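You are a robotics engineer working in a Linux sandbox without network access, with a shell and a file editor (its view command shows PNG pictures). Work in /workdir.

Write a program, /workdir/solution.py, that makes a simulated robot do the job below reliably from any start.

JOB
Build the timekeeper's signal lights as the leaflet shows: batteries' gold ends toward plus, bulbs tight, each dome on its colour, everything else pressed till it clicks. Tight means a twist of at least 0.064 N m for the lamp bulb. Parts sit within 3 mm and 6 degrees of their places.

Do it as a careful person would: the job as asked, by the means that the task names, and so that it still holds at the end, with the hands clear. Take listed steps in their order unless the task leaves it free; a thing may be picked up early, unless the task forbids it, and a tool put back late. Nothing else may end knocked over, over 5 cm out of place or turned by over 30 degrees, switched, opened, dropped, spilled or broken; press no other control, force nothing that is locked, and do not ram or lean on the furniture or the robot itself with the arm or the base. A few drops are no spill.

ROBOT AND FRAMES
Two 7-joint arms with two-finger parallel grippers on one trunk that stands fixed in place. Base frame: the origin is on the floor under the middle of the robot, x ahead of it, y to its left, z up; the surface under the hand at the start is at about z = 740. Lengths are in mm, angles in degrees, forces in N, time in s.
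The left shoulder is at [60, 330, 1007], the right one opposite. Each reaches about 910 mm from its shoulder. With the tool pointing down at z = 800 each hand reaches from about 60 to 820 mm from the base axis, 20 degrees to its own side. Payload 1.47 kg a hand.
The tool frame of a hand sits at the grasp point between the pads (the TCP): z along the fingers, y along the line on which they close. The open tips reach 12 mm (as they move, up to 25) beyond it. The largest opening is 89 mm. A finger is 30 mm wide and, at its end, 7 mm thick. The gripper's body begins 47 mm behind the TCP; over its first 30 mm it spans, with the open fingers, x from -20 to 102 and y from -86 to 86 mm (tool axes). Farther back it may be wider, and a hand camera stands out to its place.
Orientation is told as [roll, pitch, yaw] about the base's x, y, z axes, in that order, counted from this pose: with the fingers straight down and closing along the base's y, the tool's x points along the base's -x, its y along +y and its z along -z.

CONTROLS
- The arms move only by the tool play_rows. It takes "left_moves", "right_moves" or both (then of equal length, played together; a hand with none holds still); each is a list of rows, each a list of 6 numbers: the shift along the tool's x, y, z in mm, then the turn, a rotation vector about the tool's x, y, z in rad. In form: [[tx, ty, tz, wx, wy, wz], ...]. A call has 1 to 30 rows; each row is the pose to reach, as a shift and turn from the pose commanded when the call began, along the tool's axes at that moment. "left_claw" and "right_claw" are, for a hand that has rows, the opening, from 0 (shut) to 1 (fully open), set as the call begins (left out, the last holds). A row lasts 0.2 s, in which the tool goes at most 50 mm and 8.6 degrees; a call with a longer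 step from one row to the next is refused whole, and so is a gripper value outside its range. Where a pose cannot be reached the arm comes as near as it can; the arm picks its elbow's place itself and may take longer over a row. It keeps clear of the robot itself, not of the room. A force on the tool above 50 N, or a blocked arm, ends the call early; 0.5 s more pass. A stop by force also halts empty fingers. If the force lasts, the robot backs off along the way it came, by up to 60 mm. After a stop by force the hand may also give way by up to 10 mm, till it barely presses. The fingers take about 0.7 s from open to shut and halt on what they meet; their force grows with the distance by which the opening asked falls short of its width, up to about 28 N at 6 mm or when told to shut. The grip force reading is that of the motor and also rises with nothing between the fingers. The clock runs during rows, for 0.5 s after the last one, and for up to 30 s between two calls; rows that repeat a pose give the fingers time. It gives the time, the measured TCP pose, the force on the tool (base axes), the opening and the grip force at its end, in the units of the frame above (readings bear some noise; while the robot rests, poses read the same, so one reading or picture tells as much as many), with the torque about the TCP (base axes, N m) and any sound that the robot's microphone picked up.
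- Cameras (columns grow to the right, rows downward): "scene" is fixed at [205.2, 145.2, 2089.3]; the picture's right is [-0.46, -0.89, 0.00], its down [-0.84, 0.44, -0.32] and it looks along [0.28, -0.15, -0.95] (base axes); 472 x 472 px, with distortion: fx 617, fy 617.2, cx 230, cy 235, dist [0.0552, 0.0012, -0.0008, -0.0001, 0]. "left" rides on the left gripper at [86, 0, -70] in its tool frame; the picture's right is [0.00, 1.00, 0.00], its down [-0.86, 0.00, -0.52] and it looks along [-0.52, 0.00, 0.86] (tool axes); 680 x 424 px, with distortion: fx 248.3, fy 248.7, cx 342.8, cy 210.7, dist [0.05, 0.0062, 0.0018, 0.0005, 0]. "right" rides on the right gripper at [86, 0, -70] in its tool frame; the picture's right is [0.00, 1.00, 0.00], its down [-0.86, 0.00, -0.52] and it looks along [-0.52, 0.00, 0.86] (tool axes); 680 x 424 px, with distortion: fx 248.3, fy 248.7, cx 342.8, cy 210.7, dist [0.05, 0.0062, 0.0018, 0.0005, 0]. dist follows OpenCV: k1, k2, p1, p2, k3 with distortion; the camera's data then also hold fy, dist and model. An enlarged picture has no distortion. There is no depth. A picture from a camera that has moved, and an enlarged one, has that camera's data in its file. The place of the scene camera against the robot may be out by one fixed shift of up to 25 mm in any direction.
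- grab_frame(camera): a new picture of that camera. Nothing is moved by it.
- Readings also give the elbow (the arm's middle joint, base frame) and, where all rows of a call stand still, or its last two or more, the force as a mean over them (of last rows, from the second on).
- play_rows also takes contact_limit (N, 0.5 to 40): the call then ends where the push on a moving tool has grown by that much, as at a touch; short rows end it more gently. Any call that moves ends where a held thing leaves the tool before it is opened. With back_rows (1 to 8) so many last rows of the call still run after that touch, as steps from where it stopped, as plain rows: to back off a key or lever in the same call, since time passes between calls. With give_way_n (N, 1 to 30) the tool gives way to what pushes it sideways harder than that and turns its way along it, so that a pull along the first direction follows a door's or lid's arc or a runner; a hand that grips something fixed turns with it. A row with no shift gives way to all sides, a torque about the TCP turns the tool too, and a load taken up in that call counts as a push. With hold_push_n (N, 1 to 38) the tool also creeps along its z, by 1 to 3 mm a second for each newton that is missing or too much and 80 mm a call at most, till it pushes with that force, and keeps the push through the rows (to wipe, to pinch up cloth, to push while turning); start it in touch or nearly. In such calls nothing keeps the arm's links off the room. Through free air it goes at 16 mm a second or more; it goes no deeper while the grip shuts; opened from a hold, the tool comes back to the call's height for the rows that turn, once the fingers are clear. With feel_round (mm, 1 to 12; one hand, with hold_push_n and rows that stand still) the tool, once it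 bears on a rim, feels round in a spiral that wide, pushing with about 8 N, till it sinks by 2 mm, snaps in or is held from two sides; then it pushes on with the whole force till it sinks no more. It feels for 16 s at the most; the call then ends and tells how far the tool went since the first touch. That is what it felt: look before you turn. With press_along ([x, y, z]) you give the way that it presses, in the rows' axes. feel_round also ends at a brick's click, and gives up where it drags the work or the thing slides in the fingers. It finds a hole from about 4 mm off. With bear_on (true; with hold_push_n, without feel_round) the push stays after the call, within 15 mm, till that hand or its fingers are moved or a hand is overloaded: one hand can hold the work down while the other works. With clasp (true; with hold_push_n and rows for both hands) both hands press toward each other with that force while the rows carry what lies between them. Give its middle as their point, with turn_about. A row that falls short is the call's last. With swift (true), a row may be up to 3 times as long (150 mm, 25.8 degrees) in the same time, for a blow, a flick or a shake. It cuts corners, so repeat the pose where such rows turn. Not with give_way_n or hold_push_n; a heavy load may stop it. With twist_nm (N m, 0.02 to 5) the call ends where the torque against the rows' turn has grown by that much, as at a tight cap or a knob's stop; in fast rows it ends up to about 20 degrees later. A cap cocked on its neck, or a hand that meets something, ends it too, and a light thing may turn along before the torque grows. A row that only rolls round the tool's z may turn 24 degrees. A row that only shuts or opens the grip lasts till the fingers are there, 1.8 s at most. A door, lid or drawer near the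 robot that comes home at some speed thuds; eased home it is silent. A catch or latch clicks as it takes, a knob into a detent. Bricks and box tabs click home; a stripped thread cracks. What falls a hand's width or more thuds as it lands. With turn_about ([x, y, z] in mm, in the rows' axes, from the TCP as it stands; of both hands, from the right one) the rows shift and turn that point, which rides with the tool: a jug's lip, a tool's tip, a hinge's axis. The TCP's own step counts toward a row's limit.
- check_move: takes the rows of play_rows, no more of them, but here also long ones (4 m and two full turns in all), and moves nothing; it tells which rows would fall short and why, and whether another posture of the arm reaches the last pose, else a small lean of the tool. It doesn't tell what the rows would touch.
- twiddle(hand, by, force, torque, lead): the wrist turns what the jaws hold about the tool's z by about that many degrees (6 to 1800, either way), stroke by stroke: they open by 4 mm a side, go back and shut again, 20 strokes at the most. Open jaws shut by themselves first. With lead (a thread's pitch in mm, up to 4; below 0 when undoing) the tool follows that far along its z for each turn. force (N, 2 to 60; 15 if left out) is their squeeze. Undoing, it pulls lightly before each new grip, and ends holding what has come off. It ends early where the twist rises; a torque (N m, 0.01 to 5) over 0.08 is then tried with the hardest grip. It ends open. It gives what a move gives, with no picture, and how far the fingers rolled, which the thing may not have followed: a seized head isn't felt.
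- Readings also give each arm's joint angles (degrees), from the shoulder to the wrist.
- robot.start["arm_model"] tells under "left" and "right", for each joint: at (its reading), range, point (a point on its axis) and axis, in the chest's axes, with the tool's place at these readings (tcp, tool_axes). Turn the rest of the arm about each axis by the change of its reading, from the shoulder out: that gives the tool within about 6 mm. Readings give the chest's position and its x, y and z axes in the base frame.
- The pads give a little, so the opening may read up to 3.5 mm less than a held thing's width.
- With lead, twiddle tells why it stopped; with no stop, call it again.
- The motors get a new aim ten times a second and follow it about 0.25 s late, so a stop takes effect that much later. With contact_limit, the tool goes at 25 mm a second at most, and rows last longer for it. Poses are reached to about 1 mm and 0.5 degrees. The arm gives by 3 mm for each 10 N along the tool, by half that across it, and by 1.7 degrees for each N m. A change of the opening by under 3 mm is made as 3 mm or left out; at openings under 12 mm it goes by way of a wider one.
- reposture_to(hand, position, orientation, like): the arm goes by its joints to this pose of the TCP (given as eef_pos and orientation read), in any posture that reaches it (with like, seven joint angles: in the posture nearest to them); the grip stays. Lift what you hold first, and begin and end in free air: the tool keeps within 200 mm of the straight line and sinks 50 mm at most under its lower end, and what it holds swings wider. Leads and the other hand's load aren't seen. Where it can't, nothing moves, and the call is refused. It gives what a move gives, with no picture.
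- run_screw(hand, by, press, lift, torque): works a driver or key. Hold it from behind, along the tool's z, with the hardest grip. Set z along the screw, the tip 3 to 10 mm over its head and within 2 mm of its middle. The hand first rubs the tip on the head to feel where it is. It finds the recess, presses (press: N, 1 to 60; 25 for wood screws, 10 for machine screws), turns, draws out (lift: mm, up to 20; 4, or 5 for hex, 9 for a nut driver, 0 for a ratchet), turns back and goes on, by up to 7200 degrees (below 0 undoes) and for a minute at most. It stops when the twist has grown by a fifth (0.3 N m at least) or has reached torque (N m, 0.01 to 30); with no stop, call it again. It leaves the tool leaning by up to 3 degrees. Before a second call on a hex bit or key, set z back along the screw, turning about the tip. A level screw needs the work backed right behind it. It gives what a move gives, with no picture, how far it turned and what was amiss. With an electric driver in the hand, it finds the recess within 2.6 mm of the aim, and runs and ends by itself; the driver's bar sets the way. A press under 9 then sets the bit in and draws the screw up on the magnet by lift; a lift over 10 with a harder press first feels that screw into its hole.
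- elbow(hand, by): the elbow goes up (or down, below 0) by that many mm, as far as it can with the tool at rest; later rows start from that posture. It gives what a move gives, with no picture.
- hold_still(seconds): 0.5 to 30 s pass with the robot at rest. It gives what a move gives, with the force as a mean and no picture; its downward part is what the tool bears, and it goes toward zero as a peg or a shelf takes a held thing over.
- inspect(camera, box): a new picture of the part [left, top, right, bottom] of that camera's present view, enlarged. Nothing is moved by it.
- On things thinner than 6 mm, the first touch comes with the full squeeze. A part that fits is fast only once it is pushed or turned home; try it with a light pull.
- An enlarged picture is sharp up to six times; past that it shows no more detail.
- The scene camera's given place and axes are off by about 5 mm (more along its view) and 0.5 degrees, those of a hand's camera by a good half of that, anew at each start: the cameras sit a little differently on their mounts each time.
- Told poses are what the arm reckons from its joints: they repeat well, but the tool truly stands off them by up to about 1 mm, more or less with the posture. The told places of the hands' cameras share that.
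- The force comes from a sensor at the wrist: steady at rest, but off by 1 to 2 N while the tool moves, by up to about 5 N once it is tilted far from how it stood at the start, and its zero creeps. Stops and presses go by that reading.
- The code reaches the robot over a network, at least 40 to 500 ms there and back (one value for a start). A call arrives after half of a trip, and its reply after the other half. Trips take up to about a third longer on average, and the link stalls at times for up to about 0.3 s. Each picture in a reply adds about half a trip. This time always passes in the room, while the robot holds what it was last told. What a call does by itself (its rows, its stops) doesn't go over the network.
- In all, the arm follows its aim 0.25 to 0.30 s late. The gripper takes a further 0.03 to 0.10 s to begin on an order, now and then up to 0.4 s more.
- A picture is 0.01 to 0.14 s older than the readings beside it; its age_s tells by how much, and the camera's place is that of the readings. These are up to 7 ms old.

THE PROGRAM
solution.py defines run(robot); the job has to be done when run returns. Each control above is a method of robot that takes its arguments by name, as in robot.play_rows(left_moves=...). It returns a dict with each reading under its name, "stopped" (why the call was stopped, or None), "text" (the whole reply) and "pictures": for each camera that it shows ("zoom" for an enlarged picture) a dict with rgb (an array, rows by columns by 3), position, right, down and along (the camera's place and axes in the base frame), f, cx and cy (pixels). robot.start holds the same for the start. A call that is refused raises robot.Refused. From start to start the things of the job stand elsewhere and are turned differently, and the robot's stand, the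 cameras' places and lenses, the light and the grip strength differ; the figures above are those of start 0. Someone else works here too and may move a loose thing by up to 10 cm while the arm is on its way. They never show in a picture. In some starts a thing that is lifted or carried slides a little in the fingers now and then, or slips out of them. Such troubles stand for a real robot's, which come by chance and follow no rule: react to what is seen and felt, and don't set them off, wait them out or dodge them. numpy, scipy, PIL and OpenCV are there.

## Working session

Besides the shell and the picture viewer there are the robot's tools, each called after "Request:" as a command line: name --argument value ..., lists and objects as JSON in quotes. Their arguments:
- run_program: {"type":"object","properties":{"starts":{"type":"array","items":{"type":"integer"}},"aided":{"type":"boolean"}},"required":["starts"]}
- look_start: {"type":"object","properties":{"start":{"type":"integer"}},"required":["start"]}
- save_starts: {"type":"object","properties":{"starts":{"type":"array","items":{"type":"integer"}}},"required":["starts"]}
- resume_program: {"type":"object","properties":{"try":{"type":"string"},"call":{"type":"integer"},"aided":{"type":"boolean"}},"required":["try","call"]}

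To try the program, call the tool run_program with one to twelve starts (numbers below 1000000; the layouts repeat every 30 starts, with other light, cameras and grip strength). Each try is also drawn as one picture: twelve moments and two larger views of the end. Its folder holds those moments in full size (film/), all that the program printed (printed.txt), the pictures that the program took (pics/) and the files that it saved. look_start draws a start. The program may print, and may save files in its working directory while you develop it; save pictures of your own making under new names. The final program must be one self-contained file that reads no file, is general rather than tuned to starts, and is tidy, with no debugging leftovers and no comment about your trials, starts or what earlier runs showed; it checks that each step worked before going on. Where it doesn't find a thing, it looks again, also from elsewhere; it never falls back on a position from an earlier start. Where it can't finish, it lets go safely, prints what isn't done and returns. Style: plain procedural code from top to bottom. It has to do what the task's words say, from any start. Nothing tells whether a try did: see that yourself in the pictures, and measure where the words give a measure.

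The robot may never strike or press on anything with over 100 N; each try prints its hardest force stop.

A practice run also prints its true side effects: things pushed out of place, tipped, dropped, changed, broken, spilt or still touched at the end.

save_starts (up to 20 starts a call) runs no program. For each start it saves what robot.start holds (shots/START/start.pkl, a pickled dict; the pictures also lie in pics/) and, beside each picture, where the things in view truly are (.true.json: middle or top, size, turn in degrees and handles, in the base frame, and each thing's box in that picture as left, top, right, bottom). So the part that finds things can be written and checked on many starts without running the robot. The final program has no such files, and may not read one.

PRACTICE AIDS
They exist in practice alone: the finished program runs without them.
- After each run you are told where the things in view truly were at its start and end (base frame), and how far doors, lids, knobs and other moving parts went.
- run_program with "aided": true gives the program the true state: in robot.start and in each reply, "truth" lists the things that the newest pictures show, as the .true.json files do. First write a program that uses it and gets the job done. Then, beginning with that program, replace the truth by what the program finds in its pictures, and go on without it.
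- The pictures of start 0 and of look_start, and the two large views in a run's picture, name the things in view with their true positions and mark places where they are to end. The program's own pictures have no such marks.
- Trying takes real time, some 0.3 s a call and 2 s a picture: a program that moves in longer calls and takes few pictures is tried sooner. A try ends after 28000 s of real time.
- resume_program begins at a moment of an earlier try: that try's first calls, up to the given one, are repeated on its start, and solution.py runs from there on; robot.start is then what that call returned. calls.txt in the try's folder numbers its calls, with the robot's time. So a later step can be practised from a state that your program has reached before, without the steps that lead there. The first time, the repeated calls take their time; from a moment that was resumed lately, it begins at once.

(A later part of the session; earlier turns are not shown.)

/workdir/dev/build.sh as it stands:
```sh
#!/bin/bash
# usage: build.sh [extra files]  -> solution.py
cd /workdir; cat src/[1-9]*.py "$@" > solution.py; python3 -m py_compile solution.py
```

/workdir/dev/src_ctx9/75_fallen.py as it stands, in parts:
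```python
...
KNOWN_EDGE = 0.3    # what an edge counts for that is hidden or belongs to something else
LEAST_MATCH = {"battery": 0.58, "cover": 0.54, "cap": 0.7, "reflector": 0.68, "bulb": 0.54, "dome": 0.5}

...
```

```bash
cd /workdir; grep -h "FALLEN" runs/03[3-7]*/log.txt | sort -k2,3 | cut -c1-120; ls dev
```

```text
  FALLEN battery 0.86 at [-44.5  10.5 792.6] tilt 89 est-true [-0.8  1.9  1.6] tilt 174
  FALLEN battery 0.87 at [-20.3  -3.5 791. ] tilt 92 est-true [ 2.   0.3 -1. ] tilt 177
  FALLEN battery 0.88 at [-28.1  -7.4 791. ] tilt 91 est-true [ 0.3  0.3 -1. ] tilt 19
  FALLEN battery 0.89 at [-77.1 -34.9 799.8] tilt 70 est-true [-1.3  1.6 -0.2] tilt 79
  FALLEN battery 0.92 at [-13.9 -11.6 791.6] tilt 92 est-true [-0.   0.6  0.6] tilt 5
  FALLEN battery 0.92 at [-19.2 -22.7 793.4] tilt 84 est-true [-0.8  1.3  0.4] tilt 64
  FALLEN battery 0.92 at [-23.5 -22.  793.3] tilt 86 est-true [0.8 1.7 0.3] tilt 46
  FALLEN battery 0.93 at [ 61.8  -3.3 791.2] tilt 90 est-true [-0.2  1.4  0.2] tilt 19
  FALLEN battery 0.93 at [ 87.2  -6.7 791.8] tilt 89 est-true [ 0.3 -0.1  0.8] tilt 136
  FALLEN battery 0.93 at [112.  -42.3 802.8] tilt 1 est-true [ 0.9  0.3 -0.2] tilt 90
  FALLEN battery 0.94 at [-26.8 -11.7 792.2] tilt 87 est-true [0.2 1.1 0.2] tilt 23
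  FALLEN battery 0.95 at [-15.8 -70.2 790.8] tilt 87 est-true [-0.1 -0.9 -1.2] tilt 20
  FALLEN battery 0.97 at [-78.8 -67.2 792.5] tilt 97 est-true [0.7 1.1 0.5] tilt 134
  FALLEN bulb 0.44 at [ 85.2  32.5 799.7] tilt 77 est-true [-7.1 60.  33.7] tilt 169
  FALLEN bulb 0.49 at [ 74.9 -43.2 808.7] tilt 167 est-true [-39.9  65.1  31.7] tilt 141
  FALLEN bulb 0.53 at [-103.5  -53.1  836.7] tilt 1 est-true [-0.   0.9 -0.3] tilt 0
  FALLEN bulb 0.56 at [ 65.2  68.6 789.9] tilt 62 est-true [  31.5 -146.7  -19.1] tilt 0
  FALLEN bulb 0.57 at [ 73.2  69.3 787.9] tilt 69 est-true [  32.  -154.5  -21.1] tilt 0
  FALLEN bulb 0.57 at [-102.7  -52.7  837.4] tilt 1 est-true [ 0.2 -0.1  0.4] tilt 0
  FALLEN bulb 0.60 at [ 68.   68.3 791.2] tilt 67 est-true [  31.  -149.4  -17.8] tilt 0
  FALLEN bulb 0.60 at [ 74.5 -16.7 792.2] tilt 65 est-true [0.2 1.5 2.2] tilt 76
  FALLEN bulb 0.61 at [ 20.4 -12.  790.3] tilt 73 est-true [0.8 0.2 0.3] tilt 76
  FALLEN bulb 0.62 at [ 64.6  67.9 792.7] tilt 68 est-true [  30.9 -146.2  -16.3] tilt 0
  FALLEN bulb 0.62 at [ 67.4  68.7 789.6] tilt 67 est-true [  31.6 -149.3  -19.4] tilt 0
  FALLEN bulb 0.63 at [ 64.5  68.2 792.5] tilt 68 est-true [  30.9 -146.4  -16.5] tilt 0
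  FALLEN bulb 0.68 at [  1.   35.5 816.3] tilt 9 est-true [ 2.  -1.2  2.3] tilt 0
  FALLEN bulb 0.69 at [ 72.9  -7.3 791.5] tilt 74 est-true [ 0.3 -1.   1.5] tilt 76
  FALLEN bulb 0.70 at [ 87.9  39.5 817. ] tilt 37 est-true [ 5.2 -5.7  3. ] tilt 0
  FALLEN bulb 0.71 at [ 46.3 -10.3 790.8] tilt 82 est-true [ 0.6 -0.2  0.8] tilt 76
  FALLEN bulb 0.78 at [ 60.6  59.4 798.7] tilt 132 est-true [2.2 3.6 1.7] tilt 114
  FALLEN cap 0.58 at [ 74.2  33.1 792.2] tilt 87 est-true [  76.1 -123.6  -28.8] tilt 0
  FALLEN cap 0.61 at [  0.7  30.3 794.3] tilt 89 est-true [ 73.4 -50.3 -26.7] tilt 0
  FALLEN cap 0.62 at [ 74.2  34.2 792.1] tilt 90 est-true [  77.3 -123.8  -28.9] tilt 0
  FALLEN cap 0.76 at [-111.6    8.7  792.3] tilt 170 est-true [0.9 1.  4.3] tilt 180
  FALLEN cap 0.78 at [-43.   -5.9 794.2] tilt 90 est-true [1.  0.2 0.2] tilt 90
  FALLEN cap 0.90 at [ 35.5  19.1 787.8] tilt 20 est-true [ 1.3 -0.6 -0.2] tilt 0
  FALLEN cap 0.96 at [ 47.5 -27.9 788.5] tilt 5 est-true [ 0.1 -0.   0.5] tilt 0
  FALLEN cover 0.81 at [-46.2   0.5 803.3] tilt 78 est-true [1.2 1.2 5.3] tilt 170
  FALLEN cover 0.81 at [-46.7  -6.6 797.7] tilt 173 est-true [0.2 1.7 0.7] tilt 172
  FALLEN cover 0.82 at [-50.3  -7.5 797.3] tilt 178 est-true [-0.7  1.4  0.3] tilt 172
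  FALLEN cover 0.82 at [-50.5  -7.5 797.4] tilt 178 est-true [-0.8  1.3  0.4] tilt 172
  FALLEN cover 0.83 at [-42.   -7.6 797.4] tilt 177 est-true [-1.1  0.9  0.4] tilt 172
  FALLEN cover 0.83 at [-44.4   3.3 803.1] tilt 155 est-true [1.2 1.5 0.1] tilt 146
  FALLEN cover 0.83 at [-49.1  -6.8 797.8] tilt 177 est-true [-0.3  1.9  0.8] tilt 172
  FALLEN cover 0.83 at [-50.5  -7.4 797.2] tilt 178 est-true [-0.7  1.4  0.2] tilt 172
  FALLEN cover 0.83 at [-50.5  -7.7 797.4] tilt 177 est-true [-0.9  1.7  0.4] tilt 172
  FALLEN cover 0.83 at [-50.6  -7.5 797.2] tilt 178 est-true [-0.8  1.6  0.2] tilt 172
  FALLEN cover 0.83 at [-50.6  -7.7 797.6] tilt 177 est-true [-1.   1.5  0.6] tilt 172
  FALLEN cover 0.83 at [-50.8  -7.5 796.9] tilt 178 est-true [-0.8  1.7 -0.1] tilt 172
  FALLEN cover 0.83 at [-50.8  -7.5 797. ] tilt 178 est-true [-0.8  0.8  0. ] tilt 172
  FALLEN cover 0.84 at [-44.4   0.6 801.9] tilt 155 est-true [-0.7  1.3 -1.1] tilt 148
  FALLEN cover 0.84 at [-44.4  -7.4 797.4] tilt 177 est-true [-0.7  1.4  0.4] tilt 172
  FALLEN cover 0.84 at [-50.6  -7.5 797.4] tilt 177 est-true [-1.   1.4  0.4] tilt 172
  FALLEN cover 0.84 at [-51.5  -6.8 798.6] tilt 176 est-true [-0.7  1.7  1.6] tilt 172
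  FALLEN cover 0.84 at [-52.   -6.3 798.4] tilt 176 est-true [-0.5  1.7  1.4] tilt 172
  FALLEN cover 0.85 at [-44.4   1.3 802.7] tilt 153 est-true [ 0.   1.5 -0.3] tilt 147
  FALLEN cover 0.85 at [-51.4  -7.4 797. ] tilt 176 est-true [-0.9  1.3 -0. ] tilt 172
  FALLEN cover 0.85 at [-67.4  38.4 804.9] tilt 10 est-true [ 0.3  0.7 -0.1] tilt 10
  FALLEN cover 0.86 at [  3.6  -3.8 800.5] tilt 157 est-true [ 0.2  0.6 -0.5] tilt 157
  FALLEN cover 0.87 at [  3.2  -3.6 806.1] tilt 136 est-true [0.9 1.1 2.1] tilt 140
  FALLEN cover 0.88 at [ 10.8  -7.7 797.9] tilt 172 est-true [0.7 0.5 0.9] tilt 172
  FALLEN cover 0.89 at [  6.7  -9.1 805. ] tilt 133 est-true [1.5 0.7 1. ] tilt 135
  FALLEN cover 0.90 at [  3.2  -2.6 803.9] tilt 137 est-true [ 0.4  0.1 -0.1] tilt 139
  FALLEN cover 0.90 at [  4.1  -4.1 803.2] tilt 138 est-true [ 0.4  0.2 -0.8] tilt 136
  FALLEN cover 0.91 at [  8.6 -15.2 803.5] tilt 130 est-true [ 0.7  0.6 -0.5] tilt 129
  FALLEN cover 0.93 at [  5.9  -4.3 801.2] tilt 158 est-true [1.2 1.4 0.2] tilt 157
  FALLEN cover 0.93 at [ 49.   -8.8 801.1] tilt 154 est-true [0.1 0.3 0.1] tilt 157
  FALLEN cover 0.96 at [ 47.3 -10.9 804.2] tilt 137 est-true [1.  1.1 0.2] tilt 140
  FALLEN cover 0.96 at [ 47.6 -11.  805.2] tilt 138 est-true [0.5 1.  1.2] tilt 140
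  FALLEN cover 0.96 at [ 48.7 -10.7 803.6] tilt 142 est-true [ 1.   0.6 -0.4] tilt 141
  FALLEN cover 0.96 at [ 49.1 -10.4 804.4] tilt 139 est-true [1.3 1.3 0.4] tilt 142
  FALLEN cover 0.96 at [ 49.2  -9.  804.4] tilt 139 est-true [0.6 1.1 0.4] tilt 142
  FALLEN cover 0.96 at [ 50.  -20.3 804.9] tilt 136 est-true [0.6 1.9 0.9] tilt 139
  FALLEN dome 0.79 at [-87.   28.  827.1] tilt 1 est-true [-0.6  0.4  0.1] tilt 0
  FALLEN dome 0.82 at [-83.4  35.4 811.3] tilt 6 est-true [ 0.6  1.2 -1.7] tilt 0
  FALLEN reflector 0.66 at [ 73.8  31.  793.1] tilt 19 est-true [  0.8 -74.5   7.1] tilt 0
  FALLEN reflector 0.66 at [ 73.8  31.1 793.1] tilt 18 est-true [  1.  -74.6   7.1] tilt 0
  FALLEN reflector 0.67 at [ 76.1  26.8 789.7] tilt 7 est-true [ 88.8 -49.4  -8.3] tilt 90
  FALLEN reflector 0.70 at [ -1.   29.4 788.4] tilt 21 est-true [ -5.3 -89.4  -9.6] tilt 47
  FALLEN reflector 0.70 at [ 78.2  26.4 789.1] tilt 13 est-true [-112.1   61.    41.1] tilt 0
  FALLEN reflector 0.70 at [ 78.2  26.7 788.4] tilt 13 est-true [-119.9   53.3   40.4] tilt 0
  FALLEN reflector 0.71 at [ 77.6  26.8 790. ] tilt 13 est-true [-111.8   61.2   42. ] tilt 0
  FALLEN reflector 0.71 at [ 78.   26.2 788.6] tilt 12 est-true [-112.4   60.8   40.6] tilt 0
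  FALLEN reflector 0.71 at [-75.   29.2 785.6] tilt 9 est-true [ 89.9 101.4 -12.4] tilt 90
  FALLEN reflector 0.78 at [-41.7 -52.2 820.1] tilt 2 est-true [0.5 0.3 1.1] tilt 0
  FALLEN reflector 0.80 at [ -7.7  30.9 799.3] tilt 133 est-true [-1.3 -0.5  1.3] tilt 48
  FALLEN reflector 0.80 at [ 20.7  22.5 796.2] tilt 39 est-true [ 0.3 -0.8 -0.8] tilt 39
  FALLEN reflector 0.80 at [ 88.2  62.2 794.1] tilt 36 est-true [ 0.8 -0.6 -0.9] tilt 35
  FALLEN reflector 0.81 at [ 46.4   7.9 786.5] tilt 2 est-true [0.9 0.1 0.5] tilt 0
  FALLEN reflector 0.81 at [ 84.  27. 799.] tilt 132 est-true [ 0.7 -0.4  1. ] tilt 47
  FALLEN reflector 0.87 at [-126.2   21.   787.1] tilt 4 est-true [-0.1 -0.   1.1] tilt 0
  FALLEN reflector 0.89 at [ 89.9  -2.3 788.3] tilt 8 est-true [ 0.9  0.4 -0.7] tilt 9
b_chart.py
b_fall2.py
b_fallen.py
b_hand.py
b_loc.py
b_plan.py
b_rev.py
b_take.py
base.py
build.sh
cal.pkl
col.py
collect.py
drawlay.py
drops.py
ds.py
ed.py
geo1.py
geo2.py
geo3.py
hook.py
kin0.py
lay.py
m_hand.py
mont.py
odd_ds.py
off.py
off0.py
src_ctx3
src_ctx4
src_ctx5
src_ctx6
src_ctx6b
src_ctx7
src_ctx8
src_ctx8b
src_ctx9
st.py
t1.py
t_cal.py
t_cams.py
t_find.py
t_hand.py
t_ik.py
t_plan.py
t_prof.py
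t_rings.py
t_route.py
t_sight.py
vv.py
x_bulb.py
x_case.py
x_drop.py
x_multi.py
x_rests.py
```

```bash
cd /workdir; sed -i 's/"reflector": 0.68, "bulb"/"reflector": 0.74, "bulb"/' src/75_fallen.py; dev/build.sh dev/hook.py; awk 'length>120' src/*.py | head
```

```text
(no output)
```

Request:
run_program --starts '[2010,2011,2012,2013,2014,2015,2016,2017,2018,2019,2020,2021]' --aided false

```text
start 2010: the program ran to its end; ended at 1112 s after 501 calls; force stops 0; side effects: none; picture: runs/038_start2010/film.png
truly, at the start (base frame, mm): signal case middle [583.0, -53.0, 769.0], turned -91.0 degrees; lamp reflector middle [682.0, -356.0, 748.0], turned 145.0 degrees; lamp reflector middle [415.0, -102.0, 748.0], turned 172.0 degrees; lamp reflector middle [744.0, -224.0, 748.0], turned 76.0 degrees; thick battery middle [440.0, -11.0, 753.0], turned 57.0 degrees; thick battery middle [358.0, 111.0, 753.0], turned -111.0 degrees; battery cover middle [731.0, 246.0, 756.0], turned -51.0 degrees; lamp bulb middle [418.0, -362.0, 752.0], turned -90.0 degrees; lamp bulb middle [539.0, -407.0, 752.0], turned 72.0 degrees; lamp bulb middle [590.0, -332.0, 752.0], turned -179.0 degrees; green dome middle [730.0, -93.0, 767.0], turned -145.0 degrees; amber dome middle [327.0, -171.0, 767.0], turned -44.0 degrees; red dome middle [585.0, 344.0, 767.0], turned 18.0 degrees; button cap middle [461.0, 251.0, 750.0], turned 151.0 degrees; battery rest middle [548.0, 128.0, 745.0], turned -90.0 degrees; bulb holder middle [583.0, -257.0, 750.0], turned -90.0 degrees
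truly, at the end (base frame, mm): signal case middle [583.0, -53.0, 769.0], turned -91.0 degrees; lamp reflector middle [617.0, -54.0, 786.0], turned 84.0 degrees; lamp reflector middle [618.0, 28.0, 786.0], turned -129.0 degrees; lamp reflector middle [617.0, -136.0, 786.0], turned 16.0 degrees; thick battery middle [540.0, 25.0, 793.0], turned -91.0 degrees; thick battery middle [539.0, -30.0, 793.0], turned -91.0 degrees; battery cover middle [540.0, -2.0, 795.0], turned -91.0 degrees; lamp bulb middle [618.0, 29.0, 809.0], turned -144.0 degrees; green dome middle [618.0, 29.0, 812.0], turned 112.0 degrees; amber dome middle [617.0, -53.0, 812.0], turned -167.0 degrees; red dome middle [616.0, -135.0, 812.0], turned -30.0 degrees; button cap middle [538.0, -127.0, 792.0], turned 105.0 degrees; blue club t-shirt middle [438.0, 634.0, 781.0], its own corners (two of the hem, then the upper outer ends) [[302.0, 678.0, 742.0], [438.0, 652.0, 741.0], [352.0, 557.0, 743.0], [368.0, 713.0, 741.0]], the middle of its top edge [578.0, 625.0, 749.0], 13% lying open
[12/499] end clock 1112 real 1325

start 2011: the program ran to its end; ended at 305 s after 157 calls; force stops 0; side effects: none; picture: runs/038_start2011/film.png
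truly, at the start (base frame, mm): signal case middle [593.0, -37.0, 769.0], turned 176.0 degrees; lamp reflector middle [506.0, -322.0, 748.0], turned 177.0 degrees; lamp reflector middle [354.0, -168.0, 748.0], turned 118.0 degrees; lamp reflector middle [573.0, -413.0, 748.0], turned 38.0 degrees; thick battery middle [657.0, 126.0, 755.0], turned -72.0 degrees; thick battery middle [393.0, -2.0, 753.0], turned -27.0 degrees; battery cover middle [781.0, 193.0, 756.0], turned -81.0 degrees; lamp bulb middle [423.0, -329.0, 752.0], turned -61.0 degrees; lamp bulb middle [487.0, -170.0, 752.0], turned -40.0 degrees; lamp bulb middle [629.0, -281.0, 752.0], turned -156.0 degrees; green dome middle [792.0, 19.0, 767.0], turned -10.0 degrees; amber dome middle [789.0, -289.0, 767.0], turned 44.0 degrees; red dome middle [669.0, 342.0, 767.0], turned -47.0 degrees; button cap middle [461.0, 178.0, 750.0], turned 120.0 degrees; bulb holder middle [633.0, -207.0, 750.0], turned -90.0 degrees; battery rest middle [609.0, 186.0, 745.0], turned -101.0 degrees
truly, at the end (base frame, mm): signal case middle [593.0, -37.0, 769.0], turned 176.0 degrees; lamp reflector middle [506.0, -322.0, 748.0], turned 177.0 degrees; lamp reflector middle [354.0, -168.0, 748.0], turned 118.0 degrees; lamp reflector middle [573.0, -413.0, 748.0], turned 38.0 degrees; thick battery middle [619.0, 5.0, 793.0], turned 176.0 degrees; thick battery middle [673.0, 1.0, 793.0], turned 176.0 degrees; battery cover middle [801.0, 291.0, 756.0], turned -81.0 degrees; lamp bulb middle [423.0, -329.0, 752.0], turned -61.0 degrees; lamp bulb middle [487.0, -170.0, 752.0], turned -40.0 degrees; lamp bulb middle [629.0, -281.0, 752.0], turned -156.0 degrees; green dome middle [792.0, 19.0, 767.0], turned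 -10.0 degrees; amber dome middle [789.0, -289.0, 767.0], turned 44.0 degrees; red dome middle [669.0, 342.0, 767.0], turned -47.0 degrees; button cap middle [461.0, 178.0, 750.0], turned 120.0 degrees; blue club t-shirt middle [488.0, 684.0, 781.0], its own corners (two of the hem, then the upper outer ends) [[352.0, 728.0, 742.0], [488.0, 702.0, 741.0], [402.0, 607.0, 743.0], [418.0, 763.0, 741.0]], the middle of its top edge [628.0, 675.0, 749.0], 13% lying open
[2/124] Setback: the cover is not between the fingers
[2/131] Setback: a pose is out of reach
[2/134] Setback: a pose is out of reach
[2/137] Setback: a pose is out of reach
[2/140] Setback: a pose is out of reach
[2/143] Setback: a pose is out of reach
[2/146] Setback: a pose is out of reach
[2/149] Setback: a pose is out of reach
[2/152] Setback: a pose is out of reach
[2/155] Setback: a pose is out of reach
[2/155] Stopped: the cover could not be fitted
[2/155] Not done: cover, cap, reflector, reflector, reflector, bulb, bulb, bulb, dome, dome, dome
[2/157] end clock 305 real 542

start 2012: the program ran to its end; ended at 1156 s after 538 calls; force stops 0; side effects: none; picture: runs/038_start2012/film.png
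truly, at the start (base frame, mm): signal case middle [573.0, 133.0, 769.0], turned -90.0 degrees; lamp reflector middle [385.0, -41.0, 748.0], turned -87.0 degrees; lamp reflector middle [579.0, -271.0, 748.0], turned 75.0 degrees; lamp reflector middle [675.0, -198.0, 748.0], turned 174.0 degrees; thick battery middle [431.0, 161.0, 753.0], turned 88.0 degrees; thick battery middle [630.0, 318.0, 756.0], turned -179.0 degrees; battery cover middle [494.0, 471.0, 756.0], turned -168.0 degrees; lamp bulb middle [418.0, 71.0, 752.0], turned 130.0 degrees; lamp bulb middle [580.0, -140.0, 752.0], turned 35.0 degrees; lamp bulb middle [727.0, -78.0, 752.0], turned 171.0 degrees; green dome middle [720.0, 155.0, 767.0], turned -2.0 degrees; amber dome middle [709.0, 57.0, 773.0], turned -165.0 degrees; red dome middle [714.0, 248.0, 767.0], turned 117.0 degrees; button cap middle [380.0, 307.0, 750.0], turned -15.0 degrees; bulb holder middle [583.0, -57.0, 750.0], turned -90.0 degrees; battery rest middle [556.0, 346.0, 745.0], turned -93.0 degrees
truly, at the end (base frame, mm): signal case middle [573.0, 133.0, 769.0], turned -90.0 degrees; lamp reflector middle [607.0, 214.0, 786.0], turned 161.0 degrees; lamp reflector middle [607.0, 50.0, 786.0], turned -44.0 degrees; lamp reflector middle [607.0, 133.0, 786.0], turned 131.0 degrees; thick battery middle [529.0, 210.0, 793.0], turned -90.0 degrees; thick battery middle [529.0, 155.0, 793.0], turned -90.0 degrees; battery cover middle [529.0, 182.0, 795.0], turned 90.0 degrees; lamp bulb middle [607.0, 215.0, 809.0], turned -119.0 degrees; lamp bulb middle [607.0, 133.0, 809.0], turned -177.0 degrees; lamp bulb middle [607.0, 51.0, 809.0], turned -35.0 degrees; green dome middle [607.0, 215.0, 812.0], turned 60.0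 degrees; amber dome middle [607.0, 133.0, 812.0], turned 133.0 degrees; red dome middle [607.0, 51.0, 812.0], turned -117.0 degrees; button cap middle [529.0, 57.0, 792.0], turned -110.0 degrees; blue club t-shirt middle [438.0, 834.0, 781.0], its own corners (two of the hem, then the upper outer ends) [[302.0, 878.0, 742.0], [438.0, 852.0, 741.0], [352.0, 757.0, 743.0], [368.0, 913.0, 741.0]], the middle of its top edge [578.0, 825.0, 749.0], 13% lying open
[2/127] Setback: the cover has slipped out
[12/538] end clock 1156 real 1336

start 2013: the program ran to its end; ended at 1001 s after 499 calls; force stops 0; side effects: none; picture: runs/038_start2013/film.png
truly, at the start (base frame, mm): signal case middle [607.0, -18.0, 769.0], turned -84.0 degrees; lamp reflector middle [543.0, -277.0, 748.0], turned 153.0 degrees; lamp reflector middle [758.0, -350.0, 748.0], turned -101.0 degrees; lamp reflector middle [471.0, -256.0, 748.0], turned 44.0 degrees; thick battery middle [459.0, 31.0, 753.0], turned -65.0 degrees; thick battery middle [761.0, 160.0, 753.0], turned 13.0 degrees; battery cover middle [677.0, 397.0, 756.0], turned 168.0 degrees; lamp bulb middle [786.0, 14.0, 752.0], turned -18.0 degrees; lamp bulb middle [446.0, -169.0, 752.0], turned -96.0 degrees; lamp bulb middle [684.0, -267.0, 752.0], turned 55.0 degrees; green dome middle [781.0, -69.0, 773.0], turned -172.0 degrees; amber dome middle [773.0, -177.0, 767.0], turned -77.0 degrees; red dome middle [752.0, 320.0, 767.0], turned 4.0 degrees; button cap middle [548.0, 269.0, 750.0], turned -10.0 degrees; bulb holder middle [633.0, -207.0, 750.0], turned -90.0 degrees; battery rest middle [598.0, 178.0, 745.0], turned -90.0 degrees
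truly, at the end (base frame, mm): signal case middle [607.0, -18.0, 769.0], turned -84.0 degrees; lamp reflector middle [633.0, 67.0, 786.0], turned 25.0 degrees; lamp reflector middle [650.0, -97.0, 786.0], turned 102.0 degrees; lamp reflector middle [641.0, -15.0, 786.0], turned -107.0 degrees; thick battery middle [555.0, 54.0, 793.0], turned -84.0 degrees; thick battery middle [561.0, 0.0, 793.0], turned -84.0 degrees; battery cover middle [558.0, 27.0, 795.0], turned 96.0 degrees; lamp bulb middle [649.0, -96.0, 809.0], turned -136.0 degrees; lamp bulb middle [632.0, 67.0, 809.0], turned -135.0 degrees; lamp bulb middle [641.0, -15.0, 809.0], turned -152.0 degrees; green dome middle [632.0, 67.0, 812.0], turned -151.0 degrees; amber dome middle [641.0, -15.0, 812.0], turned -69.0 degrees; red dome middle [649.0, -96.0, 812.0], turned -68.0 degrees; button cap middle [571.0, -97.0, 792.0], turned -98.0 degrees; blue club t-shirt middle [488.0, 684.0, 781.0], its own corners (two of the hem, then the upper outer ends) [[352.0, 728.0, 742.0], [488.0, 702.0, 741.0], [402.0, 607.0, 743.0], [418.0, 763.0, 741.0]], the middle of its top edge [628.0, 675.0, 749.0], 13% lying open
[12/439] Setback: the dome has slipped out
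[12/497] end clock 1001 real 1214

start 2014: the program ran to its end; ended at 1102 s after 521 calls; force stops 0; side effects: none; picture: runs/038_start2014/film.png
truly, at the start (base frame, mm): signal case middle [572.0, 19.0, 769.0], turned -92.0 degrees; lamp reflector middle [516.0, -323.0, 748.0], turned 139.0 degrees; lamp reflector middle [480.0, -239.0, 748.0], turned 176.0 degrees; lamp reflector middle [595.0, -341.0, 748.0], turned 66.0 degrees; thick battery middle [363.0, 184.0, 753.0], turned -115.0 degrees; thick battery middle [674.0, 282.0, 753.0], turned 2.0 degrees; battery cover middle [426.0, 422.0, 756.0], turned 147.0 degrees; lamp bulb middle [413.0, -69.0, 752.0], turned 118.0 degrees; lamp bulb middle [383.0, -4.0, 752.0], turned -21.0 degrees; lamp bulb middle [455.0, -97.0, 752.0], turned 94.0 degrees; green dome middle [716.0, 202.0, 767.0], turned 119.0 degrees; amber dome middle [765.0, -228.0, 767.0], turned 172.0 degrees; red dome middle [727.0, 11.0, 767.0], turned 115.0 degrees; button cap middle [358.0, 77.0, 750.0], turned 15.0 degrees; battery rest middle [548.0, 228.0, 745.0], turned -90.0 degrees; bulb holder middle [583.0, -157.0, 750.0], turned -90.0 degrees
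truly, at the end (base frame, mm): signal case middle [571.0, 18.0, 769.0], turned -92.0 degrees; lamp reflector middle [603.0, -66.0, 786.0], turned 49.0 degrees; lamp reflector middle [607.0, 99.0, 786.0], turned -172.0 degrees; lamp reflector middle [605.0, 16.0, 786.0], turned 1.0 degrees; thick battery middle [527.0, 42.0, 793.0], turned -92.0 degrees; thick battery middle [529.0, 96.0, 793.0], turned -92.0 degrees; battery cover middle [528.0, 69.0, 795.0], turned 88.0 degrees; lamp bulb middle [605.0, 17.0, 809.0], turned -131.0 degrees; lamp bulb middle [607.0, 99.0, 809.0], turned -131.0 degrees; lamp bulb middle [602.0, -65.0, 809.0], turned -176.0 degrees; green dome middle [607.0, 99.0, 812.0], turned 46.0 degrees; amber dome middle [605.0, 17.0, 812.0], turned -39.0 degrees; red dome middle [602.0, -65.0, 812.0], turned -167.0 degrees; button cap middle [524.0, -56.0, 792.0], turned -125.0 degrees; blue club t-shirt middle [438.0, 734.0, 781.0], its own corners (two of the hem, then the upper outer ends) [[302.0, 778.0, 742.0], [438.0, 752.0, 741.0], [352.0, 657.0, 743.0], [368.0, 813.0, 741.0]], the middle of its top edge [578.0, 725.0, 749.0], 13% lying open
[4/171] Setback: the reflector is not between the fingers
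[9/340] pluck bulb True
[12/517] end clock 1102 real 1351

start 2015: the program ran to its end; ended at 1097 s after 518 calls; force stops 0; side effects: none; picture: runs/038_start2015/film.png
truly, at the start (base frame, mm): signal case middle [580.0, 44.0, 769.0], turned -88.0 degrees; lamp reflector middle [291.0, -133.0, 748.0], turned -138.0 degrees; lamp reflector middle [537.0, -254.0, 748.0], turned 9.0 degrees; lamp reflector middle [624.0, -316.0, 748.0], turned 172.0 degrees; thick battery middle [502.0, 348.0, 753.0], turned 87.0 degrees; thick battery middle [663.0, 230.0, 753.0], turned -34.0 degrees; battery cover middle [687.0, 381.0, 756.0], turned 81.0 degrees; lamp bulb middle [401.0, -336.0, 752.0], turned 155.0 degrees; lamp bulb middle [417.0, -105.0, 752.0], turned -111.0 degrees; lamp bulb middle [723.0, -70.0, 752.0], turned 156.0 degrees; green dome middle [383.0, 194.0, 767.0], turned 109.0 degrees; amber dome middle [726.0, -173.0, 767.0], turned -51.0 degrees; red dome middle [721.0, 4.0, 767.0], turned -161.0 degrees; button cap middle [742.0, 243.0, 750.0], turned 144.0 degrees; bulb holder middle [583.0, -157.0, 750.0], turned -90.0 degrees; battery rest middle [548.0, 228.0, 745.0], turned -90.0 degrees
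truly, at the end (base frame, mm): signal case middle [579.0, 44.0, 769.0], turned -88.0 degrees; lamp reflector middle [611.0, 126.0, 786.0], turned 165.0 degrees; lamp reflector middle [613.0, 44.0, 786.0], turned -151.0 degrees; lamp reflector middle [616.0, -37.0, 786.0], turned -9.0 degrees; thick battery middle [534.0, 65.0, 793.0], turned -88.0 degrees; thick battery middle [532.0, 120.0, 793.0], turned -88.0 degrees; battery cover middle [533.0, 92.0, 795.0], turned -88.0 degrees; lamp bulb middle [610.0, 127.0, 809.0], turned -111.0 degrees; lamp bulb middle [613.0, 45.0, 809.0], turned -141.0 degrees; lamp bulb middle [615.0, -37.0, 809.0], turned -153.0 degrees; green dome middle [610.0, 127.0, 812.0], turned 60.0 degrees; amber dome middle [613.0, 45.0, 812.0], turned -77.0 degrees; red dome middle [615.0, -37.0, 812.0], turned -126.0 degrees; button cap middle [537.0, -33.0, 792.0], turned 13.0 degrees; blue club t-shirt middle [438.0, 734.0, 781.0], its own corners (two of the hem, then the upper outer ends) [[302.0, 778.0, 742.0], [438.0, 752.0, 741.0], [352.0, 657.0, 743.0], [368.0, 813.0, 741.0]], the middle of its top edge [578.0, 725.0, 749.0], 13% lying open
[12/518] end clock 1097 real 1339

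start 2016: the program ran to its end; ended at 1054 s after 497 calls; force stops 0; side effects: none; picture: runs/038_start2016/film.png
truly, at the start (base frame, mm): signal case middle [596.0, 138.0, 769.0], turned -92.0 degrees; lamp reflector middle [708.0, -100.0, 748.0], turned 14.0 degrees; lamp reflector middle [439.0, 28.0, 748.0], turned 61.0 degrees; lamp reflector middle [569.0, -151.0, 748.0], turned -124.0 degrees; thick battery middle [428.0, 221.0, 753.0], turned -146.0 degrees; thick battery middle [672.0, 344.0, 753.0], turned -155.0 degrees; battery cover middle [691.0, 454.0, 756.0], turned 134.0 degrees; lamp bulb middle [419.0, -131.0, 752.0], turned -172.0 degrees; lamp bulb middle [534.0, -237.0, 752.0], turned 16.0 degrees; lamp bulb middle [734.0, 20.0, 752.0], turned -67.0 degrees; green dome middle [412.0, 124.0, 767.0], turned 29.0 degrees; amber dome middle [742.0, 115.0, 767.0], turned -104.0 degrees; red dome middle [735.0, 251.0, 767.0], turned 112.0 degrees; button cap middle [457.0, 440.0, 750.0], turned -44.0 degrees; bulb holder middle [583.0, -57.0, 750.0], turned -90.0 degrees; battery rest middle [548.0, 328.0, 745.0], turned -90.0 degrees
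truly, at the end (base frame, mm): signal case middle [595.0, 137.0, 769.0], turned -91.0 degrees; lamp reflector middle [628.0, 54.0, 786.0], turned 164.0 degrees; lamp reflector middle [630.0, 136.0, 786.0], turned -45.0 degrees; lamp reflector middle [632.0, 218.0, 786.0], turned 133.0 degrees; thick battery middle [553.0, 216.0, 793.0], turned -91.0 degrees; thick battery middle [552.0, 161.0, 793.0], turned -92.0 degrees; battery cover middle [553.0, 188.0, 795.0], turned -92.0 degrees; lamp bulb middle [631.0, 219.0, 809.0], turned -138.0 degrees; lamp bulb middle [627.0, 55.0, 809.0], turned 175.0 degrees; lamp bulb middle [629.0, 137.0, 809.0], turned 171.0 degrees; green dome middle [631.0, 219.0, 812.0], turned 59.0 degrees; amber dome middle [629.0, 137.0, 812.0], turned -108.0 degrees; red dome middle [627.0, 55.0, 812.0], turned -136.0 degrees; button cap middle [550.0, 64.0, 792.0], turned -109.0 degrees; blue club t-shirt middle [438.0, 834.0, 781.0], its own corners (two of the hem, then the upper outer ends) [[302.0, 878.0, 742.0], [438.0, 852.0, 741.0], [352.0, 757.0, 743.0], [368.0, 913.0, 741.0]], the middle of its top edge [578.0, 825.0, 749.0], 13% lying open
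[0/48]   [48] travel ['heard: thud', 'stopped (left hand): the held thing left the tool; the commanded pose is now the measured one']
[0/48] Setback: the arm stopped on its way: stopped (left hand): the held thing left the tool; the commanded pose is now the measured one
[12/496] end clock 1054 real 1289

start 2017: the program ran to its end; ended at 1161 s after 524 calls; force stops 0; side effects: none; picture: runs/038_start2017/film.png
truly, at the start (base frame, mm): signal case middle [598.0, 1.0, 769.0], turned -90.0 degrees; lamp reflector middle [393.0, -304.0, 748.0], turned 87.0 degrees; lamp reflector middle [457.0, -46.0, 748.0], turned 101.0 degrees; lamp reflector middle [780.0, -356.0, 748.0], turned -96.0 degrees; thick battery middle [700.0, 228.0, 753.0], turned 175.0 degrees; thick battery middle [422.0, 155.0, 753.0], turned -126.0 degrees; battery cover middle [719.0, 337.0, 756.0], turned 68.0 degrees; lamp bulb middle [767.0, -182.0, 752.0], turned -128.0 degrees; lamp bulb middle [440.0, 76.0, 752.0], turned 48.0 degrees; lamp bulb middle [693.0, -312.0, 752.0], turned -4.0 degrees; green dome middle [754.0, 151.0, 767.0], turned -29.0 degrees; amber dome middle [464.0, -188.0, 767.0], turned -60.0 degrees; red dome middle [738.0, -86.0, 767.0], turned -167.0 degrees; button cap middle [427.0, 296.0, 750.0], turned -100.0 degrees; bulb holder middle [633.0, -207.0, 750.0], turned -90.0 degrees; battery rest middle [598.0, 178.0, 745.0], turned -90.0 degrees
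truly, at the end (base frame, mm): signal case middle [597.0, 2.0, 769.0], turned -90.0 degrees; lamp reflector middle [631.0, -81.0, 786.0], turned 134.0 degrees; lamp reflector middle [632.0, 83.0, 786.0], turned -37.0 degrees; lamp reflector middle [632.0, 1.0, 786.0], turned -170.0 degrees; thick battery middle [554.0, 79.0, 793.0], turned -91.0 degrees; thick battery middle [553.0, 25.0, 793.0], turned -90.0 degrees; battery cover middle [553.0, 52.0, 795.0], turned -90.0 degrees; lamp bulb middle [632.0, 84.0, 809.0], turned 174.0 degrees; lamp bulb middle [631.0, 2.0, 809.0], turned 114.0 degrees; green dome middle [632.0, 84.0, 812.0], turned 60.0 degrees; amber dome middle [631.0, 2.0, 812.0], turned -120.0 degrees; red dome middle [631.0, -80.0, 812.0], turned -129.0 degrees; button cap middle [553.0, -73.0, 792.0], turned -179.0 degrees; blue club t-shirt middle [488.0, 684.0, 781.0], its own corners (two of the hem, then the upper outer ends) [[352.0, 728.0, 742.0], [488.0, 702.0, 741.0], [402.0, 607.0, 743.0], [418.0, 763.0, 741.0]], the middle of its top edge [628.0, 675.0, 749.0], 13% lying open
[6/213] Setback: the fingers did not close on the reflector
[12/522] end clock 1161 real 1367

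start 2018: the program ran to its end; ended at 1047 s after 486 calls; force stops 0; side effects: none; picture: runs/038_start2018/film.png
truly, at the start (base frame, mm): signal case middle [562.0, 177.0, 769.0], turned -178.0 degrees; lamp reflector middle [619.0, -144.0, 748.0], turned 84.0 degrees; lamp reflector middle [666.0, -214.0, 748.0], turned 80.0 degrees; lamp reflector middle [546.0, -156.0, 748.0], turned -23.0 degrees; thick battery middle [568.0, 62.0, 753.0], turned 170.0 degrees; thick battery middle [696.0, 492.0, 753.0], turned -7.0 degrees; battery cover middle [586.0, 520.0, 756.0], turned -71.0 degrees; lamp bulb middle [760.0, -137.0, 752.0], turned -11.0 degrees; lamp bulb middle [765.0, -55.0, 752.0], turned 131.0 degrees; lamp bulb middle [546.0, -250.0, 752.0], turned 136.0 degrees; green dome middle [434.0, 23.0, 767.0], turned -73.0 degrees; amber dome middle [654.0, 33.0, 767.0], turned 57.0 degrees; red dome middle [795.0, 368.0, 767.0], turned -5.0 degrees; button cap middle [659.0, 417.0, 750.0], turned 75.0 degrees; bulb holder middle [633.0, -57.0, 750.0], turned -90.0 degrees; battery rest middle [598.0, 328.0, 745.0], turned -90.0 degrees
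truly, at the end (base frame, mm): signal case middle [562.0, 176.0, 769.0], turned -178.0 degrees; lamp reflector middle [481.0, 139.0, 786.0], turned -57.0 degrees; lamp reflector middle [563.0, 142.0, 786.0], turned -99.0 degrees; lamp reflector middle [644.0, 144.0, 786.0], turned -95.0 degrees; thick battery middle [638.0, 223.0, 793.0], turned -178.0 degrees; thick battery middle [583.0, 221.0, 793.0], turned -178.0 degrees; battery cover middle [611.0, 222.0, 795.0], turned -178.0 degrees; lamp bulb middle [563.0, 142.0, 809.0], turned 180.0 degrees; lamp bulb middle [481.0, 140.0, 809.0], turned -32.0 degrees; green dome middle [645.0, 145.0, 812.0], turned -74.0 degrees; amber dome middle [563.0, 142.0, 812.0], turned -133.0 degrees; red dome middle [481.0, 140.0, 812.0], turned -114.0 degrees; button cap middle [486.0, 218.0, 792.0], turned 16.0 degrees; blue club t-shirt middle [488.0, 834.0, 781.0], its own corners (two of the hem, then the upper outer ends) [[352.0, 878.0, 742.0], [488.0, 852.0, 741.0], [402.0, 757.0, 743.0], [418.0, 913.0, 741.0]], the middle of its top edge [628.0, 825.0, 749.0], 13% lying open
[12/484] end clock 1046 real 1234

start 2019: the program ran to its end; ended at 1353 s after 576 calls; force stops 0; side effects: none; picture: runs/038_start2019/film.png
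truly, at the start (base frame, mm): signal case middle [673.0, 83.0, 769.0], turned -90.0 degrees; lamp reflector middle [555.0, -49.0, 748.0], turned 83.0 degrees; lamp reflector middle [811.0, 22.0, 748.0], turned 80.0 degrees; lamp reflector middle [639.0, -276.0, 748.0], turned 150.0 degrees; thick battery middle [598.0, 473.0, 753.0], turned 123.0 degrees; thick battery middle [512.0, 249.0, 753.0], turned 161.0 degrees; battery cover middle [665.0, 378.0, 756.0], turned 20.0 degrees; lamp bulb middle [529.0, 141.0, 752.0], turned 145.0 degrees; lamp bulb middle [822.0, -77.0, 752.0], turned -68.0 degrees; lamp bulb middle [488.0, -157.0, 752.0], turned -157.0 degrees; green dome middle [454.0, 85.0, 767.0], turned 86.0 degrees; amber dome middle [751.0, -244.0, 767.0], turned 166.0 degrees; red dome middle [914.0, 339.0, 767.0], turned -174.0 degrees; button cap middle [752.0, 302.0, 750.0], turned -5.0 degrees; bulb holder middle [683.0, -107.0, 750.0], turned -90.0 degrees; battery rest middle [648.0, 278.0, 745.0], turned -90.0 degrees
truly, at the end (base frame, mm): signal case middle [671.0, 82.0, 769.0], turned -91.0 degrees; lamp reflector middle [707.0, 164.0, 786.0], turned -51.0 degrees; lamp reflector middle [706.0, 82.0, 786.0], turned -178.0 degrees; thick battery middle [629.0, 160.0, 793.0], turned -91.0 degrees; thick battery middle [628.0, 106.0, 793.0], turned -91.0 degrees; battery cover middle [628.0, 133.0, 795.0], turned -91.0 degrees; lamp bulb middle [704.0, 0.0, 809.0], turned -82.0 degrees; lamp bulb middle [705.0, 82.0, 809.0], turned -132.0 degrees; lamp bulb middle [707.0, 164.0, 809.0], turned 160.0 degrees; green dome middle [707.0, 164.0, 812.0], turned 74.0 degrees; amber dome middle [705.0, 82.0, 812.0], turned -114.0 degrees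; red dome middle [704.0, 0.0, 812.0], turned -99.0 degrees; button cap middle [626.0, 8.0, 792.0], turned -51.0 degrees; blue club t-shirt middle [538.0, 784.0, 781.0], its own corners (two of the hem, then the upper outer ends) [[402.0, 828.0, 742.0], [538.0, 803.0, 741.0], [452.0, 707.0, 743.0], [468.0, 863.0, 741.0]], the middle of its top edge [678.0, 775.0, 749.0], 13% lying open
[8/301] pluck bulb True
[12/484] pluck dome False
[12/484] drag dome
[12/492] drag dome
[12/503] pluck dome False
[12/503] drag dome
[12/529] Setback: no grip takes the dome to its seat
[12/573] end clock 1353 real 1534

start 2020: the program ran to its end; ended at 1104 s after 482 calls; force stops 0; side effects: none; picture: runs/038_start2020/film.png
truly, at the start (base frame, mm): signal case middle [590.0, 42.0, 769.0], turned -91.0 degrees; lamp reflector middle [788.0, -304.0, 748.0], turned 94.0 degrees; lamp reflector middle [552.0, -323.0, 748.0], turned -147.0 degrees; lamp reflector middle [727.0, -173.0, 748.0], turned 110.0 degrees; thick battery middle [409.0, 249.0, 753.0], turned -39.0 degrees; thick battery middle [412.0, 22.0, 753.0], turned 55.0 degrees; battery cover middle [628.0, 326.0, 756.0], turned -9.0 degrees; lamp bulb middle [421.0, -86.0, 752.0], turned 20.0 degrees; lamp bulb middle [439.0, -165.0, 752.0], turned 74.0 degrees; lamp bulb middle [603.0, -237.0, 752.0], turned 47.0 degrees; green dome middle [740.0, 11.0, 767.0], turned 13.0 degrees; amber dome middle [743.0, 154.0, 767.0], turned -94.0 degrees; red dome middle [370.0, 145.0, 767.0], turned 16.0 degrees; button cap middle [513.0, 338.0, 750.0], turned 145.0 degrees; bulb holder middle [583.0, -157.0, 750.0], turned -90.0 degrees; battery rest middle [548.0, 228.0, 745.0], turned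 -90.0 degrees
truly, at the end (base frame, mm): signal case middle [590.0, 43.0, 769.0], turned -91.0 degrees; lamp reflector middle [623.0, -39.0, 786.0], turned 127.0 degrees; lamp reflector middle [624.0, 42.0, 786.0], turned 35.0 degrees; lamp reflector middle [625.0, 125.0, 786.0], turned 141.0 degrees; thick battery middle [546.0, 66.0, 793.0], turned -90.0 degrees; thick battery middle [547.0, 120.0, 793.0], turned -90.0 degrees; battery cover middle [546.0, 93.0, 795.0], turned -91.0 degrees; lamp bulb middle [623.0, -40.0, 809.0], turned -126.0 degrees; lamp bulb middle [624.0, 42.0, 809.0], turned -143.0 degrees; lamp bulb middle [625.0, 124.0, 809.0], turned -126.0 degrees; green dome middle [625.0, 124.0, 812.0], turned 59.0 degrees; amber dome middle [624.0, 42.0, 812.0], turned -107.0 degrees; red dome middle [623.0, -40.0, 812.0], turned -153.0 degrees; button cap middle [545.0, -32.0, 792.0], turned 66.0 degrees; blue club t-shirt middle [438.0, 734.0, 781.0], its own corners (two of the hem, then the upper outer ends) [[302.0, 778.0, 742.0], [438.0, 752.0, 741.0], [352.0, 657.0, 743.0], [368.0, 813.0, 741.0]], the middle of its top edge [578.0, 725.0, 749.0], 13% lying open
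[12/479] end clock 1104 real 1269

start 2021: the program ran to its end; ended at 967 s after 476 calls; force stops 0; side effects: none; picture: runs/038_start2021/film.png
truly, at the start (base frame, mm): signal case middle [638.0, 43.0, 769.0], turned -91.0 degrees; lamp reflector middle [615.0, -300.0, 748.0], turned 66.0 degrees; lamp reflector middle [709.0, -345.0, 748.0], turned -39.0 degrees; lamp reflector middle [791.0, -86.0, 748.0], turned 129.0 degrees; thick battery middle [544.0, 321.0, 753.0], turned 180.0 degrees; thick battery middle [791.0, 116.0, 753.0], turned 170.0 degrees; battery cover middle [761.0, 315.0, 756.0], turned -27.0 degrees; lamp bulb middle [490.0, -145.0, 752.0], turned 115.0 degrees; lamp bulb middle [382.0, -97.0, 752.0], turned -19.0 degrees; lamp bulb middle [501.0, 118.0, 752.0], turned -89.0 degrees; green dome middle [782.0, -182.0, 767.0], turned 130.0 degrees; amber dome middle [400.0, 18.0, 767.0], turned 64.0 degrees; red dome middle [624.0, 436.0, 767.0], turned 161.0 degrees; button cap middle [470.0, 206.0, 750.0], turned 76.0 degrees; battery rest middle [609.0, 260.0, 745.0], turned -71.0 degrees; bulb holder middle [633.0, -157.0, 750.0], turned -90.0 degrees
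truly, at the end (base frame, mm): signal case middle [637.0, 43.0, 769.0], turned -92.0 degrees; lamp reflector middle [671.0, 43.0, 786.0], turned 65.0 degrees; lamp reflector middle [673.0, 125.0, 786.0], turned 7.0 degrees; thick battery middle [595.0, 122.0, 793.0], turned -91.0 degrees; thick battery middle [594.0, 67.0, 793.0], turned -91.0 degrees; battery cover middle [594.0, 95.0, 795.0], turned -92.0 degrees; lamp bulb middle [671.0, 42.0, 809.0], turned -143.0 degrees; lamp bulb middle [669.0, -40.0, 809.0], turned -147.0 degrees; lamp bulb middle [673.0, 124.0, 809.0], turned 171.0 degrees; green dome middle [673.0, 124.0, 812.0], turned -174.0 degrees; amber dome middle [671.0, 42.0, 812.0], turned -122.0 degrees; red dome middle [669.0, -40.0, 812.0], turned -138.0 degrees; button cap middle [591.0, -30.0, 792.0], turned -65.0 degrees; blue club t-shirt middle [488.0, 734.0, 781.0], its own corners (two of the hem, then the upper outer ends) [[352.0, 778.0, 742.0], [488.0, 752.0, 741.0], [402.0, 657.0, 743.0], [418.0, 813.0, 741.0]], the middle of its top edge [628.0, 725.0, 749.0], 13% lying open
[12/473] end clock 967 real 1181
```

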